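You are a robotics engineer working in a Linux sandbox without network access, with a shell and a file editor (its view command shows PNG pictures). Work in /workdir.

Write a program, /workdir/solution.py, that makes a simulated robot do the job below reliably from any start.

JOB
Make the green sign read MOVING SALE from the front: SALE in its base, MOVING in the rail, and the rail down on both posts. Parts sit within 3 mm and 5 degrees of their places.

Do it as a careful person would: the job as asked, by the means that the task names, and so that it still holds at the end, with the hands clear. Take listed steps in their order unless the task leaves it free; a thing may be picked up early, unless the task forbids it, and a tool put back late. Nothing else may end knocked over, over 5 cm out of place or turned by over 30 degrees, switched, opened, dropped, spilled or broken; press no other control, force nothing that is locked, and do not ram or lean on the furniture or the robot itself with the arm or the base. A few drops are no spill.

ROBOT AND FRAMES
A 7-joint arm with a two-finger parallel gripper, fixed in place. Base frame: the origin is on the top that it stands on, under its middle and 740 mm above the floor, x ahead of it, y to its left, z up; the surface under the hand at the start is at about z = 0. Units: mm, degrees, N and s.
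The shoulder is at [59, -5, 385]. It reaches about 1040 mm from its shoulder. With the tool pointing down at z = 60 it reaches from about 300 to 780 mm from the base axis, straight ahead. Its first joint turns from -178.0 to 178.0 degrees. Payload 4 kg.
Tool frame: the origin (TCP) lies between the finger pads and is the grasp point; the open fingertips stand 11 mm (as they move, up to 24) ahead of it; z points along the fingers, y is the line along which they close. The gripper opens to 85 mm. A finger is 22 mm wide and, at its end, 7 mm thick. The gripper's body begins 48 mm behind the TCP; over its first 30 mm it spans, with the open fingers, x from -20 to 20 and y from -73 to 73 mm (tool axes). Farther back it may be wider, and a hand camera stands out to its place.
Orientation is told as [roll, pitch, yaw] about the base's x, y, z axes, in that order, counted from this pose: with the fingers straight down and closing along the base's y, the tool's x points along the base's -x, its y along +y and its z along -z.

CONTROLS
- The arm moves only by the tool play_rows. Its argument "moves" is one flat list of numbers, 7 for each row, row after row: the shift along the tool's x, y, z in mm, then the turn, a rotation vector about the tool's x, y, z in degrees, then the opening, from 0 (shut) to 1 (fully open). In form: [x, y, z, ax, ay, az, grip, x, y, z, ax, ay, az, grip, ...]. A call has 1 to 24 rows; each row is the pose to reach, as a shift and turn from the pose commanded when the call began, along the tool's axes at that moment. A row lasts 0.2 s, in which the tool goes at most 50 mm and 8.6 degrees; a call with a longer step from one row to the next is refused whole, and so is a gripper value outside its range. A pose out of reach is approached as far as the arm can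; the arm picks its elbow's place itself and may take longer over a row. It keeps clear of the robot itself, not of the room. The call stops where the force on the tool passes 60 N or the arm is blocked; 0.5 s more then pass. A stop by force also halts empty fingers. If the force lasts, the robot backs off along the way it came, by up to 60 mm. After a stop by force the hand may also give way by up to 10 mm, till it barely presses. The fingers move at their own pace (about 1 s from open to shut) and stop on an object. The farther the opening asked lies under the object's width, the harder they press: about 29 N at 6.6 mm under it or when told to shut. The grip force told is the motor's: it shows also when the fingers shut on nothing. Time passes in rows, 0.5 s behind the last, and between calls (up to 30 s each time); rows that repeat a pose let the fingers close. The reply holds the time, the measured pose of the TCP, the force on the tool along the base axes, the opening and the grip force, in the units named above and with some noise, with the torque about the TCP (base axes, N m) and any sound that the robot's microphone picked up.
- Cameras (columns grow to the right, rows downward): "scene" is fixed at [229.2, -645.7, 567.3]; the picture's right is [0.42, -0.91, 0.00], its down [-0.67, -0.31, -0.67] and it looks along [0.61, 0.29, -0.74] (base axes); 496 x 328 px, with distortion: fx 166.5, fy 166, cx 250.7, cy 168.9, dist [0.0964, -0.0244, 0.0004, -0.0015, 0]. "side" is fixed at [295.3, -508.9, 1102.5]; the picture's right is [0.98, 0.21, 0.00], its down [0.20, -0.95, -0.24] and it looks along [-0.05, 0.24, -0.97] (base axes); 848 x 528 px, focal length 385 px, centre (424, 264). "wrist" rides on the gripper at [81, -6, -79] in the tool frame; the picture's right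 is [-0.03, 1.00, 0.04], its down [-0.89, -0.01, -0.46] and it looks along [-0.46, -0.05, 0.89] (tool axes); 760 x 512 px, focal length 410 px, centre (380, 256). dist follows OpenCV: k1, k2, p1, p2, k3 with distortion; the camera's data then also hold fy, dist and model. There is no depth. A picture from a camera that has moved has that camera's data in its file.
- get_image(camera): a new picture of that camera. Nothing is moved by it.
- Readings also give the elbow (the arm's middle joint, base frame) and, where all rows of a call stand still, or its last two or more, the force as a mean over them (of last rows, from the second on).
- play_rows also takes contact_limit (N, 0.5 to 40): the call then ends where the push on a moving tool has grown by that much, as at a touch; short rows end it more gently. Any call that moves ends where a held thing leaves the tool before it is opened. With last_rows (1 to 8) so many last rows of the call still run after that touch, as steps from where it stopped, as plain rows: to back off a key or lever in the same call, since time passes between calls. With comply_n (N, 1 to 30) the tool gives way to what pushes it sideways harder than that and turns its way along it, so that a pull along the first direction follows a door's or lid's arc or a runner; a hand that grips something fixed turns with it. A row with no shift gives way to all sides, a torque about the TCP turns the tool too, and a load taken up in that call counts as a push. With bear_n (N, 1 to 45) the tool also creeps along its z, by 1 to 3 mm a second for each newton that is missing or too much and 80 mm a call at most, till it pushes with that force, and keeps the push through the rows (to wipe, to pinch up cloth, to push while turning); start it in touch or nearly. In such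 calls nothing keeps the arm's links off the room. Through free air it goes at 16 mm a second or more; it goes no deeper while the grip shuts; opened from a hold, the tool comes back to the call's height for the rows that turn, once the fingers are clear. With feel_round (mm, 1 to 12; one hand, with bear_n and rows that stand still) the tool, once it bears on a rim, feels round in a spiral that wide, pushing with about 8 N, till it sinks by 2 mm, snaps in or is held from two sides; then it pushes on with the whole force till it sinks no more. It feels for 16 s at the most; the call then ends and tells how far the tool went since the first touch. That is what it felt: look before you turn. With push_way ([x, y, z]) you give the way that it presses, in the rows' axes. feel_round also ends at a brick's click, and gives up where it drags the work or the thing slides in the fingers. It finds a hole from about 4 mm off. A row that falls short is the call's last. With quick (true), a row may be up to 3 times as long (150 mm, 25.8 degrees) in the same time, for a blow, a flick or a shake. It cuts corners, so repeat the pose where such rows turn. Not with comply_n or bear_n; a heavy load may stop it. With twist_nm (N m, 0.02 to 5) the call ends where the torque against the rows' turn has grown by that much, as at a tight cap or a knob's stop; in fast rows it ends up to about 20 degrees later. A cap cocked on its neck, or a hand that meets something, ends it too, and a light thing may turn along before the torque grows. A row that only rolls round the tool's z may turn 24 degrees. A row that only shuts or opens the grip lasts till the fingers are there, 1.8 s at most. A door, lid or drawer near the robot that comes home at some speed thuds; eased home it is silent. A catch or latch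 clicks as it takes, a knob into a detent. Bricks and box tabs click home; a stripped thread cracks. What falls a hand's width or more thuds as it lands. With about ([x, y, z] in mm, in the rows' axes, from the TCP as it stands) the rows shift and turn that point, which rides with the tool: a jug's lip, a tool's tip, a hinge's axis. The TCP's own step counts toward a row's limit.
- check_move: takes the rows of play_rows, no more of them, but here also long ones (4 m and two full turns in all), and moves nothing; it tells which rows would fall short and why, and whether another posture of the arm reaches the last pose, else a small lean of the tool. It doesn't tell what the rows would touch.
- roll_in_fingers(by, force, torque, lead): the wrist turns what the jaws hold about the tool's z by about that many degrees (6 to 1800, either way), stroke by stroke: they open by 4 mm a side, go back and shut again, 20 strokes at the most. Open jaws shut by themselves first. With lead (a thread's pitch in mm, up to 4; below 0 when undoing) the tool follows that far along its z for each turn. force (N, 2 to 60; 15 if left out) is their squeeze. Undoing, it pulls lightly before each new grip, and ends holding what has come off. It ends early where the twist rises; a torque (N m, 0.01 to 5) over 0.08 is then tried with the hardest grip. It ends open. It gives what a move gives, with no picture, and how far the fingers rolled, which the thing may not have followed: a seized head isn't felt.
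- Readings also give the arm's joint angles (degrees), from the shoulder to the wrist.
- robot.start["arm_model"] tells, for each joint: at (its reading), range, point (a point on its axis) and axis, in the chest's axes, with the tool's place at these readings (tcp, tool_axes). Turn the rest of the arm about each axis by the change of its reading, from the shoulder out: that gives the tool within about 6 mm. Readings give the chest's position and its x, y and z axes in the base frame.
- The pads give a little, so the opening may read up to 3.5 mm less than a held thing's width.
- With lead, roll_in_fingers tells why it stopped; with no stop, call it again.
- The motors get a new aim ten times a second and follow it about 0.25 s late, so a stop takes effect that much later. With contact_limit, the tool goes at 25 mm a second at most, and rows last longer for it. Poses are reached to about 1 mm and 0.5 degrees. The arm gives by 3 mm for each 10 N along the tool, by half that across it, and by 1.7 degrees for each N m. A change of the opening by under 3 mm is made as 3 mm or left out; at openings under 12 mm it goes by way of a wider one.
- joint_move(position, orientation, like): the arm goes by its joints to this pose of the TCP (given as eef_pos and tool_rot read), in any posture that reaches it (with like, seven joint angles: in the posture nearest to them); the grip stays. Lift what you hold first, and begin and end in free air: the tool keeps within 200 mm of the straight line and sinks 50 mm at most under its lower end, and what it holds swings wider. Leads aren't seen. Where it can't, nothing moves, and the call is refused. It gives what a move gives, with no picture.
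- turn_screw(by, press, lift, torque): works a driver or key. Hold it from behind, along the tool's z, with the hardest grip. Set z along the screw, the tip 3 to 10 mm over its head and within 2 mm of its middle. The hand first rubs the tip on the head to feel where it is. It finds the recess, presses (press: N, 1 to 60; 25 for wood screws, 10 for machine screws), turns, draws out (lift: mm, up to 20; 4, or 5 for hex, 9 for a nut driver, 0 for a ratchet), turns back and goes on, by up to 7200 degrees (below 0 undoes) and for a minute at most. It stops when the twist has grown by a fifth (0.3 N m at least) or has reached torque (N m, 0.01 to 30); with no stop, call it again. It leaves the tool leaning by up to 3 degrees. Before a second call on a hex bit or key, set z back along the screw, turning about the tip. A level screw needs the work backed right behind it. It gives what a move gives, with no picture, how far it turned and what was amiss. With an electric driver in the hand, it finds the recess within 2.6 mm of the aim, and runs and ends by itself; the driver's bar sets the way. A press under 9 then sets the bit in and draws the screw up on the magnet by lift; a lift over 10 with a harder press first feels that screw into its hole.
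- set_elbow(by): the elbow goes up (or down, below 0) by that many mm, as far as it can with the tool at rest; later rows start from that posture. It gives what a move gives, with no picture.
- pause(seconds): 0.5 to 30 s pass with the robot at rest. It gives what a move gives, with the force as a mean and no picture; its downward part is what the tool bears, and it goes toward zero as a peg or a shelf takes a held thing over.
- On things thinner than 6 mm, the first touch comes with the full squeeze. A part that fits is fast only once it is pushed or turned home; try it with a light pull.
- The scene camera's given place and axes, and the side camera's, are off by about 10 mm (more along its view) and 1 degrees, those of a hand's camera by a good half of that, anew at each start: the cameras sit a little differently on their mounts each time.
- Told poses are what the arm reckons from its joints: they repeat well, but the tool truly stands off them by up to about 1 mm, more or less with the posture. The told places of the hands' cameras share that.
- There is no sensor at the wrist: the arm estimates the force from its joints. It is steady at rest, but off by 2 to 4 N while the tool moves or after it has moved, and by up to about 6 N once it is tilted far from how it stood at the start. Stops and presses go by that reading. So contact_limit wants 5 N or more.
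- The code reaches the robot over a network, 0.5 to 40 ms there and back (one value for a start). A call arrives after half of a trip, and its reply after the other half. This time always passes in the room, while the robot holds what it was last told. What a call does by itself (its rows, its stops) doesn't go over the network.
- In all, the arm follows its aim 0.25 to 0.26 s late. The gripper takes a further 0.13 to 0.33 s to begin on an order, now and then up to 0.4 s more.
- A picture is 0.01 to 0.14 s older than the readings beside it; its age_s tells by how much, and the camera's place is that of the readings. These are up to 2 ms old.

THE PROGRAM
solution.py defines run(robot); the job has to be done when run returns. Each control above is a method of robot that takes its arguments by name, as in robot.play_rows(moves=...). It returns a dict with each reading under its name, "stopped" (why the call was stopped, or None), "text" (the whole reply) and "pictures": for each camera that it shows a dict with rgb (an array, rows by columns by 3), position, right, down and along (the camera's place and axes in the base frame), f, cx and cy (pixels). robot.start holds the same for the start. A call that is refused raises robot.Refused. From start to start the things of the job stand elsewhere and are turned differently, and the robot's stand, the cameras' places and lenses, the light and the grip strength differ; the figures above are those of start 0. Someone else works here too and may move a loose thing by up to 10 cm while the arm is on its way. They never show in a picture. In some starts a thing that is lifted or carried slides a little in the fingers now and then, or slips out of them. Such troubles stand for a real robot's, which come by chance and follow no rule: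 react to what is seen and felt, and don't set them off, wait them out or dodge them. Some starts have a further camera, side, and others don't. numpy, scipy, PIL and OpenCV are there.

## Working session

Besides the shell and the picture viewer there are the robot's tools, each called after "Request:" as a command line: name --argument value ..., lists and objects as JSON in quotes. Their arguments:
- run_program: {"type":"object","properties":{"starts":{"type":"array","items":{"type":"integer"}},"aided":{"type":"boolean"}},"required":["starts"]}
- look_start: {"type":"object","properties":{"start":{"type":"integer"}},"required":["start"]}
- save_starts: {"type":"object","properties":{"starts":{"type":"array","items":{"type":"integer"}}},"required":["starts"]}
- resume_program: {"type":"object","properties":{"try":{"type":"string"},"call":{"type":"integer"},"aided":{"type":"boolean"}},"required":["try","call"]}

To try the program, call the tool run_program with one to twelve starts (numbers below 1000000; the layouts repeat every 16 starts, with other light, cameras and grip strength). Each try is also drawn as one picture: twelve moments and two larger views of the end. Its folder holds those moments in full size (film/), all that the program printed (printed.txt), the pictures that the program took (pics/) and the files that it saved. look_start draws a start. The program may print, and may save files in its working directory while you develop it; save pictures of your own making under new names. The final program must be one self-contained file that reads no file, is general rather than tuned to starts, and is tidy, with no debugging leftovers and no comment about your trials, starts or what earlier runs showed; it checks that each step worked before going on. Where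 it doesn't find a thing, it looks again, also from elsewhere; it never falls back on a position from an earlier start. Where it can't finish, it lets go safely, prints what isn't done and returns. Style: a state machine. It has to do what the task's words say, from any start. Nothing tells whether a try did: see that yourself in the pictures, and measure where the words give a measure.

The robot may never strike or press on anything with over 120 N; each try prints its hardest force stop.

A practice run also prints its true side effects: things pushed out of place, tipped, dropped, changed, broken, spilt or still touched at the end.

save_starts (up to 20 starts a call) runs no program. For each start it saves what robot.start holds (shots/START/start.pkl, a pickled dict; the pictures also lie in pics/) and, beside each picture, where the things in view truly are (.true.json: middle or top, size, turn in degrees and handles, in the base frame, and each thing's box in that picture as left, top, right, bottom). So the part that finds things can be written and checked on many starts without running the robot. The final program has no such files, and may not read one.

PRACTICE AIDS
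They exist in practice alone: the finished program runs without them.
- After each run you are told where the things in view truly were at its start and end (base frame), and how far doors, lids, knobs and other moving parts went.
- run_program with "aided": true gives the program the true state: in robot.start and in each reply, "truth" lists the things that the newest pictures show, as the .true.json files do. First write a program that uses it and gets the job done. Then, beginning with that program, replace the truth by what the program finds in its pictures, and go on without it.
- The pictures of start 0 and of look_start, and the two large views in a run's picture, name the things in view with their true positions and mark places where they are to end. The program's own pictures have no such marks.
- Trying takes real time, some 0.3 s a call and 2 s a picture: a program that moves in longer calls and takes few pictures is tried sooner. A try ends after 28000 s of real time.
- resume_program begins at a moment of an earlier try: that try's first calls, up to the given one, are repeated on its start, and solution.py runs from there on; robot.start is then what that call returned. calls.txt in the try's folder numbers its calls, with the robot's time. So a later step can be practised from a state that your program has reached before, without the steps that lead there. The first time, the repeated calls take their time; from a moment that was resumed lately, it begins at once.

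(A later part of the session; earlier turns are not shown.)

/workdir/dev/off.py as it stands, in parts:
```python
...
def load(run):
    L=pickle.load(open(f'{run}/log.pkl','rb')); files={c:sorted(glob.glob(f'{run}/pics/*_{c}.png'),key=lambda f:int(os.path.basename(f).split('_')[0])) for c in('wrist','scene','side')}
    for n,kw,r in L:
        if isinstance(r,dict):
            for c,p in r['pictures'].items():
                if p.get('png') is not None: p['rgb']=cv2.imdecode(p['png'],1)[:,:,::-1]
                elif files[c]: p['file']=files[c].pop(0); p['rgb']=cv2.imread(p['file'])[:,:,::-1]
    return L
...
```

```bash
cd /workdir && python3 - <<'E'
import json,glob,collections,re
c=collections.Counter()
for f in glob.glob('shots/*/pics/*.true.json')+glob.glob('shots/*/*.true.json'):
    d=json.load(open(f))
    for t in (d if isinstance(d,list) else d.get('things',[])): c[re.sub(r'\d+','',t['name'])]+=1
print(c)
E
sleep 500; cat /tmp/t14.out | sort -n
```

```text
Counter({'letter tile': 1800, 'tile rack': 282, 'sign rail': 180, 'sign base': 153})
0 | 59 q 0.98 [61. 54.] [0. 0.] [0.4 1.3 0.4] -0.4 ink 0.00/1.0 0.14/1.0  | 5 q 0.15 [2. 2.] [-33. -33.]
2 | 71 q 0.82 [67. 43.] [-1. -1.] [ 1.5  0.8 -0.6] -1.0 ink 0.00/0.0 0.14/3.6  | 16 q 0.23 [16. 15.] [21. 21.]
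3 | 70 q 0.87 [70. 52.] [-0.  1.] [0.2 0.7 0.5] -0.7 ink 0.00/0.0 0.00/3.8  | 14 q 0.42 [15. 14.] [27. 30.]
4 | 50 q 0.72 [49. 47.] [0. 0.] [-2.  12.7  0.6] -1.2 ink 0.00/2.4 0.00/0.0 BAD | 23 q 0.26 [23. 22.] [8. 9.]
5 | 60 q 0.86 [55. 38.] [-1. -1.] [0.6 0.1 0.1] -2.0 ink 0.00/0.0 0.21/4.0  | 20 q 0.75 [13. 11.] [-3. -3.]
6 | 67 q 0.90 [60. 44.] [-0. -0.] [-0.   0.7  1.3] -1.5 ink 0.00/0.0 0.00/3.9  | 16 q 0.16 [16. 11.] [15.  9.]
7 | 63 q 0.90 [64. 51.] [-1. -1.] [ 1.2  0.  -0.2] -0.6 ink 0.00/1.0 0.23/1.0  | 12 q 0.55 [12.  9.] [16. 16.]
8 | 56 q 0.84 [56. 40.] [-2. -2.] [ 0.7 -0.9 -0.7] 0.5 ink 0.00/1.0 0.18/2.0  | 10 q 0.42 [5. 4.] [19. 19.]
9 | 71 q 0.91 [70. 56.] [-2. -3.] [ 1.4 -0.7  0.8] -2.5 ink 0.00/4.0 0.00/0.0  | 8 q 0.41 [4. 4.] [29. 29.]
10 | 45 q 0.77 [36. 29.] [-5. -5.] [ 0.4  0.3 -2.8] -0.1 ink 0.00/0.0 0.21/2.6  | 14 q 0.44 [10.  5.] [14. 14.]
13 | 20 q 0.97 [20. 17.] [-3. -3.] [-7.7  4.9 -1.4] -0.2 ink 0.00/1.0 0.00/0.0 BAD | 18 q 0.27 [17. 13.] [-9. -6.]
14 | 38 q 0.96 [43. 36.] [-0. -4.] [-0.4  0.1  0.2] 0.4 ink 0.15/1.0 0.00/1.4  | 13 q 0.08 [12. 10.] [41. 41.]
15 | 68 q 0.83 [65. 51.] [-1. -0.] [ 0.7 -0.5 -0.4] -1.5 ink 0.00/0.0 0.00/3.5  | 19 q 0.64 [18. 15.] [-1. -8.]
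16 | 68 q 0.97 [63. 49.] [1. 1.] [-0.3  1.   1.5] -1.6 ink 0.00/0.0 0.00/3.8  | 16 q 0.29 [6. 4.] [-2.  4.]
18 | 33 q 0.81 [33. 31.] [0. 0.] [-0.2 -0.1  0.3] -0.2 ink 0.00/0.0 0.00/1.9  | 12 q 0.43 [8. 2.] [ -8. -11.]
20 | 46 q 0.96 [42. 28.] [-1. -1.] [0.3 0.1 0.3] -1.6 ink 0.00/0.0 0.22/2.4  | 13 q 0.17 [9. 7.] [-6. -5.]
21 | 60 q 0.93 [63. 49.] [-1. -1.] [-0.   0.7 -1.1] -0.2 ink 0.00/0.0 0.12/2.0  | 13 q 0.31 [13. 11.] [-6. -6.]
22 | 78 q 0.92 [76. 50.] [-1. -1.] [ 0.4  0.5 -0.6] -0.8 ink 0.00/0.0 0.00/3.7  | 14 q 0.45 [14. 13.] [12. 19.]
23 | 78 q 0.78 [75. 56.] [-1. -0.] [-0.2  0.  -0.2] -1.4 ink 0.00/0.0 0.00/3.9  | 11 q 0.54 [5. 4.] [-1.  3.]
24 | 55 q 0.92 [57. 51.] [-0.  1.] [ 0.1  0.5 -1.2] 0.5 ink 0.00/2.0 0.14/1.0  | 15 q 0.24 [15. 12.] [1. 1.]
25 | 27 q 0.99 [29. 24.] [0. 0.] [-8.1  8.4 -0.5] -0.7 ink 0.16/0.6 0.00/0.3 BAD | 17 q 0.30 [13. 10.] [-4.  0.]
27 | 65 q 0.94 [58. 40.] [-0. -0.] [-0.7 -0.   0.8] -2.4 ink 0.00/0.0 0.00/4.0  | 21 q 0.29 [20. 16.] [0. 4.]
28 | 69 q 0.85 [70. 57.] [0. 1.] [ 0.1 -0.3  0.3] -2.6 ink 0.00/0.0 0.00/4.0  | 24 q 0.35 [17. 10.] [-7. -7.]
29 | 83 q 0.83 [81. 65.] [-0. -0.] [ 0.9 -0.9 -0.4] -0.9 ink 0.00/0.0 0.27/4.0  | 14 q 0.29 [13.  9.] [-4. -2.]
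30 | 83 q 0.90 [87. 65.] [-1. -0.] [ 0.8 -1.2 -0.3] -1.8 ink 0.00/0.0 0.00/4.0  | 24 q 0.25 [20. 13.] [-5. -4.]
31 | 82 q 0.96 [78. 58.] [-0.  0.] [0.  0.1 0.8] -2.7 ink 0.00/0.0 0.00/4.0  | 15 q 0.24 [14.  7.] [-3. -3.]
32 | 75 q 0.88 [75. 53.] [-1. -1.] [ 0.4  0.8 -0.8] -0.7 ink 0.00/0.0 0.20/4.0  | 13 q 0.50 [13. 12.] [-29. -29.]
33 | 28 q 0.93 [27. 26.] [-10. -11.] [ 3.4 -2.2 10.3] 140.2 ink 0.00/1.2 0.00/0.0 BAD | 18 q 0.37 [15. 12.] [-6. -6.]
34 | 76 q 0.86 [74. 51.] [-1. -1.] [ 0.9 -0.3 -0.6] 2.0 ink 0.00/0.0 0.21/4.0  | 16 q 0.33 [15. 10.] [ 9. 12.]
35 | 38 q 0.83 [39. 38.] [ 0. 11.] [-0.  -0.3 -0.1] 0.6 ink 0.00/1.0 0.21/1.0  | 27 q 0.65 [24. 23.] [1. 1.]
36 | 68 q 0.80 [65. 50.] [-0.  1.] [-0.2  0.8  1.5] -2.1 ink 0.00/0.0 0.19/3.7 
38 | 72 q 0.83 [71. 56.] [-1. -6.] [-0.2  0.   0.9] -1.0 ink 0.00/0.0 0.19/4.0  | 15 q 0.27 [10.  9.] [-6. -4.]
39 | 40 q 0.99 [44. 38.] [-5.  0.] [ 0.  -0.   0.1] -0.8 ink 0.00/0.7 0.18/2.0  | 17 q 0.21 [15. 11.] [-2. -1.]
40 | 72 q 0.85 [72. 54.] [-0. -0.] [0.6 0.1 0.5] -1.5 ink 0.00/0.0 0.00/4.0  | 31 q 0.53 [27. 25.] [-5.  3.]
41 | 76 q 0.82 [74. 54.] [-1. -1.] [ 1.   0.1 -0.5] -0.8 ink 0.00/0.0 0.00/4.0  | 14 q 0.27 [9. 6.] [-7. -4.]
42 | 67 q 0.94 [70. 52.] [-0. -0.] [0.9 0.4 0.6] 0.4 ink 0.00/0.0 0.21/4.0  | 13 q 0.52 [13. 10.] [-23. -23.]
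43 | 78 q 0.74 [76. 55.] [0. 0.] [ 0.6 -0.2  0.1] -0.6 ink 0.00/0.0 0.21/4.0  | 14 q 0.28 [14.  9.] [-8. -6.]
44 | 43 q 0.92 [44. 44.] [-0. 11.] [ 0.3 -0.1  0.2] 0.9 ink 0.00/1.0 0.14/1.8  | 15 q 0.89 [15. 10.] [-1. -1.]
46 | 94 q 0.73 [93. 73.] [-1. -1.] [-0.2 -0.1 -0.9] -0.2 ink 0.00/0.0 0.20/4.0 
47 | 53 q 0.97 [53. 52.] [-0.  6.] [ 0.2 -0.4 -0.3] 0.3 ink 0.00/1.0 0.13/1.0  | 22 q 0.58 [17. 11.] [-10.  -3.]
48 | 66 q 0.95 [67. 53.] [-1. -1.] [ 0.5 -1.2 -0.6] -0.9 ink 0.10/1.8 0.00/1.0  | 12 q 0.17 [6. 4.] [-7. -3.]
49 | 67 q 0.89 [70. 54.] [0. 0.] [-0.2 -0.7 -0.5] 0.2 ink 0.00/3.2 0.00/0.0  | 16 q 0.22 [15. 12.] [-6. -4.]
50 | 92 q 0.69 [92. 74.] [-1. -0.] [-0.5 -0.8 -0.1] -0.8 ink 0.00/0.0 0.00/4.0  | 12 q 0.56 [11. 11.] [-27. -27.]
52 | 43 q 0.75 [44. 37.] [-0. -0.] [-1.9 -0.5  0.3] -0.4 ink 0.00/0.0 0.25/2.5  | 12 q 0.58 [5. 5.] [20. 20.]
53 | 42 q 0.98 [37. 30.] [-0. -4.] [-0.9 -0.3  0.4] -0.2 ink 0.00/1.5 0.00/0.0  | 9 q 0.38 [5. 1.] [-7. -7.]
55 | 44 q 0.89 [44. 42.] [-1. -2.] [-0.2 -0.8  0.1] 0.7 ink 0.00/2.0 0.12/1.0  | 12 q 0.53 [12.  9.] [-18. -18.]
56 | 55 q 0.98 [54. 49.] [-1. -1.] [-0.4  0.2 -0.7] 0.1 ink 0.09/1.0 0.00/1.0  | 25 q 0.63 [15. 17.] [-1. -1.]
57 | 47 q 0.99 [47. 44.] [-0. 11.] [-0.6 -0.5 -0.6] 0.1 ink 0.24/1.0 0.00/1.0  | 22 q 0.33 [22. 15.] [-3. -3.]
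59 | 78 q 0.90 [78. 57.] [-1. -1.] [ 0.3 -0.3  0.4] -2.6 ink 0.00/0.0 0.23/4.0  | 13 q 0.75 [6. 4.] [50. 57.]
60 | 78 q 0.88 [74. 64.] [0. 0.] [ 0.5 -1.   0.6] 0.6 ink 0.00/4.0 0.00/0.0  | 16 q 0.29 [14. 13.] [33. 33.]
61 | 48 q 0.89 [46. 32.] [0. 0.] [ 0.3 -0.4  1.6] -1.2 ink 0.00/0.0 0.00/3.4  | 15 q 0.59 [10.  5.] [35. 35.]
62 | 68 q 0.94 [67. 51.] [-0.  0.] [-0.1 -1.2  0.9] -1.2 ink 0.00/0.0 0.14/4.0  | 24 q 0.80 [23. 20.] [36. 36.]
63 | 39 q 0.90 [41. 36.] [-1. -1.] [ 0.2 -0.7 -0.1] -0.4 ink 0.00/0.0 0.25/2.2  | 5 q 0.40 [6. 3.] [-4. -4.]
64 | 89 q 0.72 [87. 64.] [0. 0.] [ 0.8 -1.7  0.9] -0.8 ink 0.00/0.0 0.20/4.0  | 17 q 0.23 [16. 17.] [19. 19.]
```

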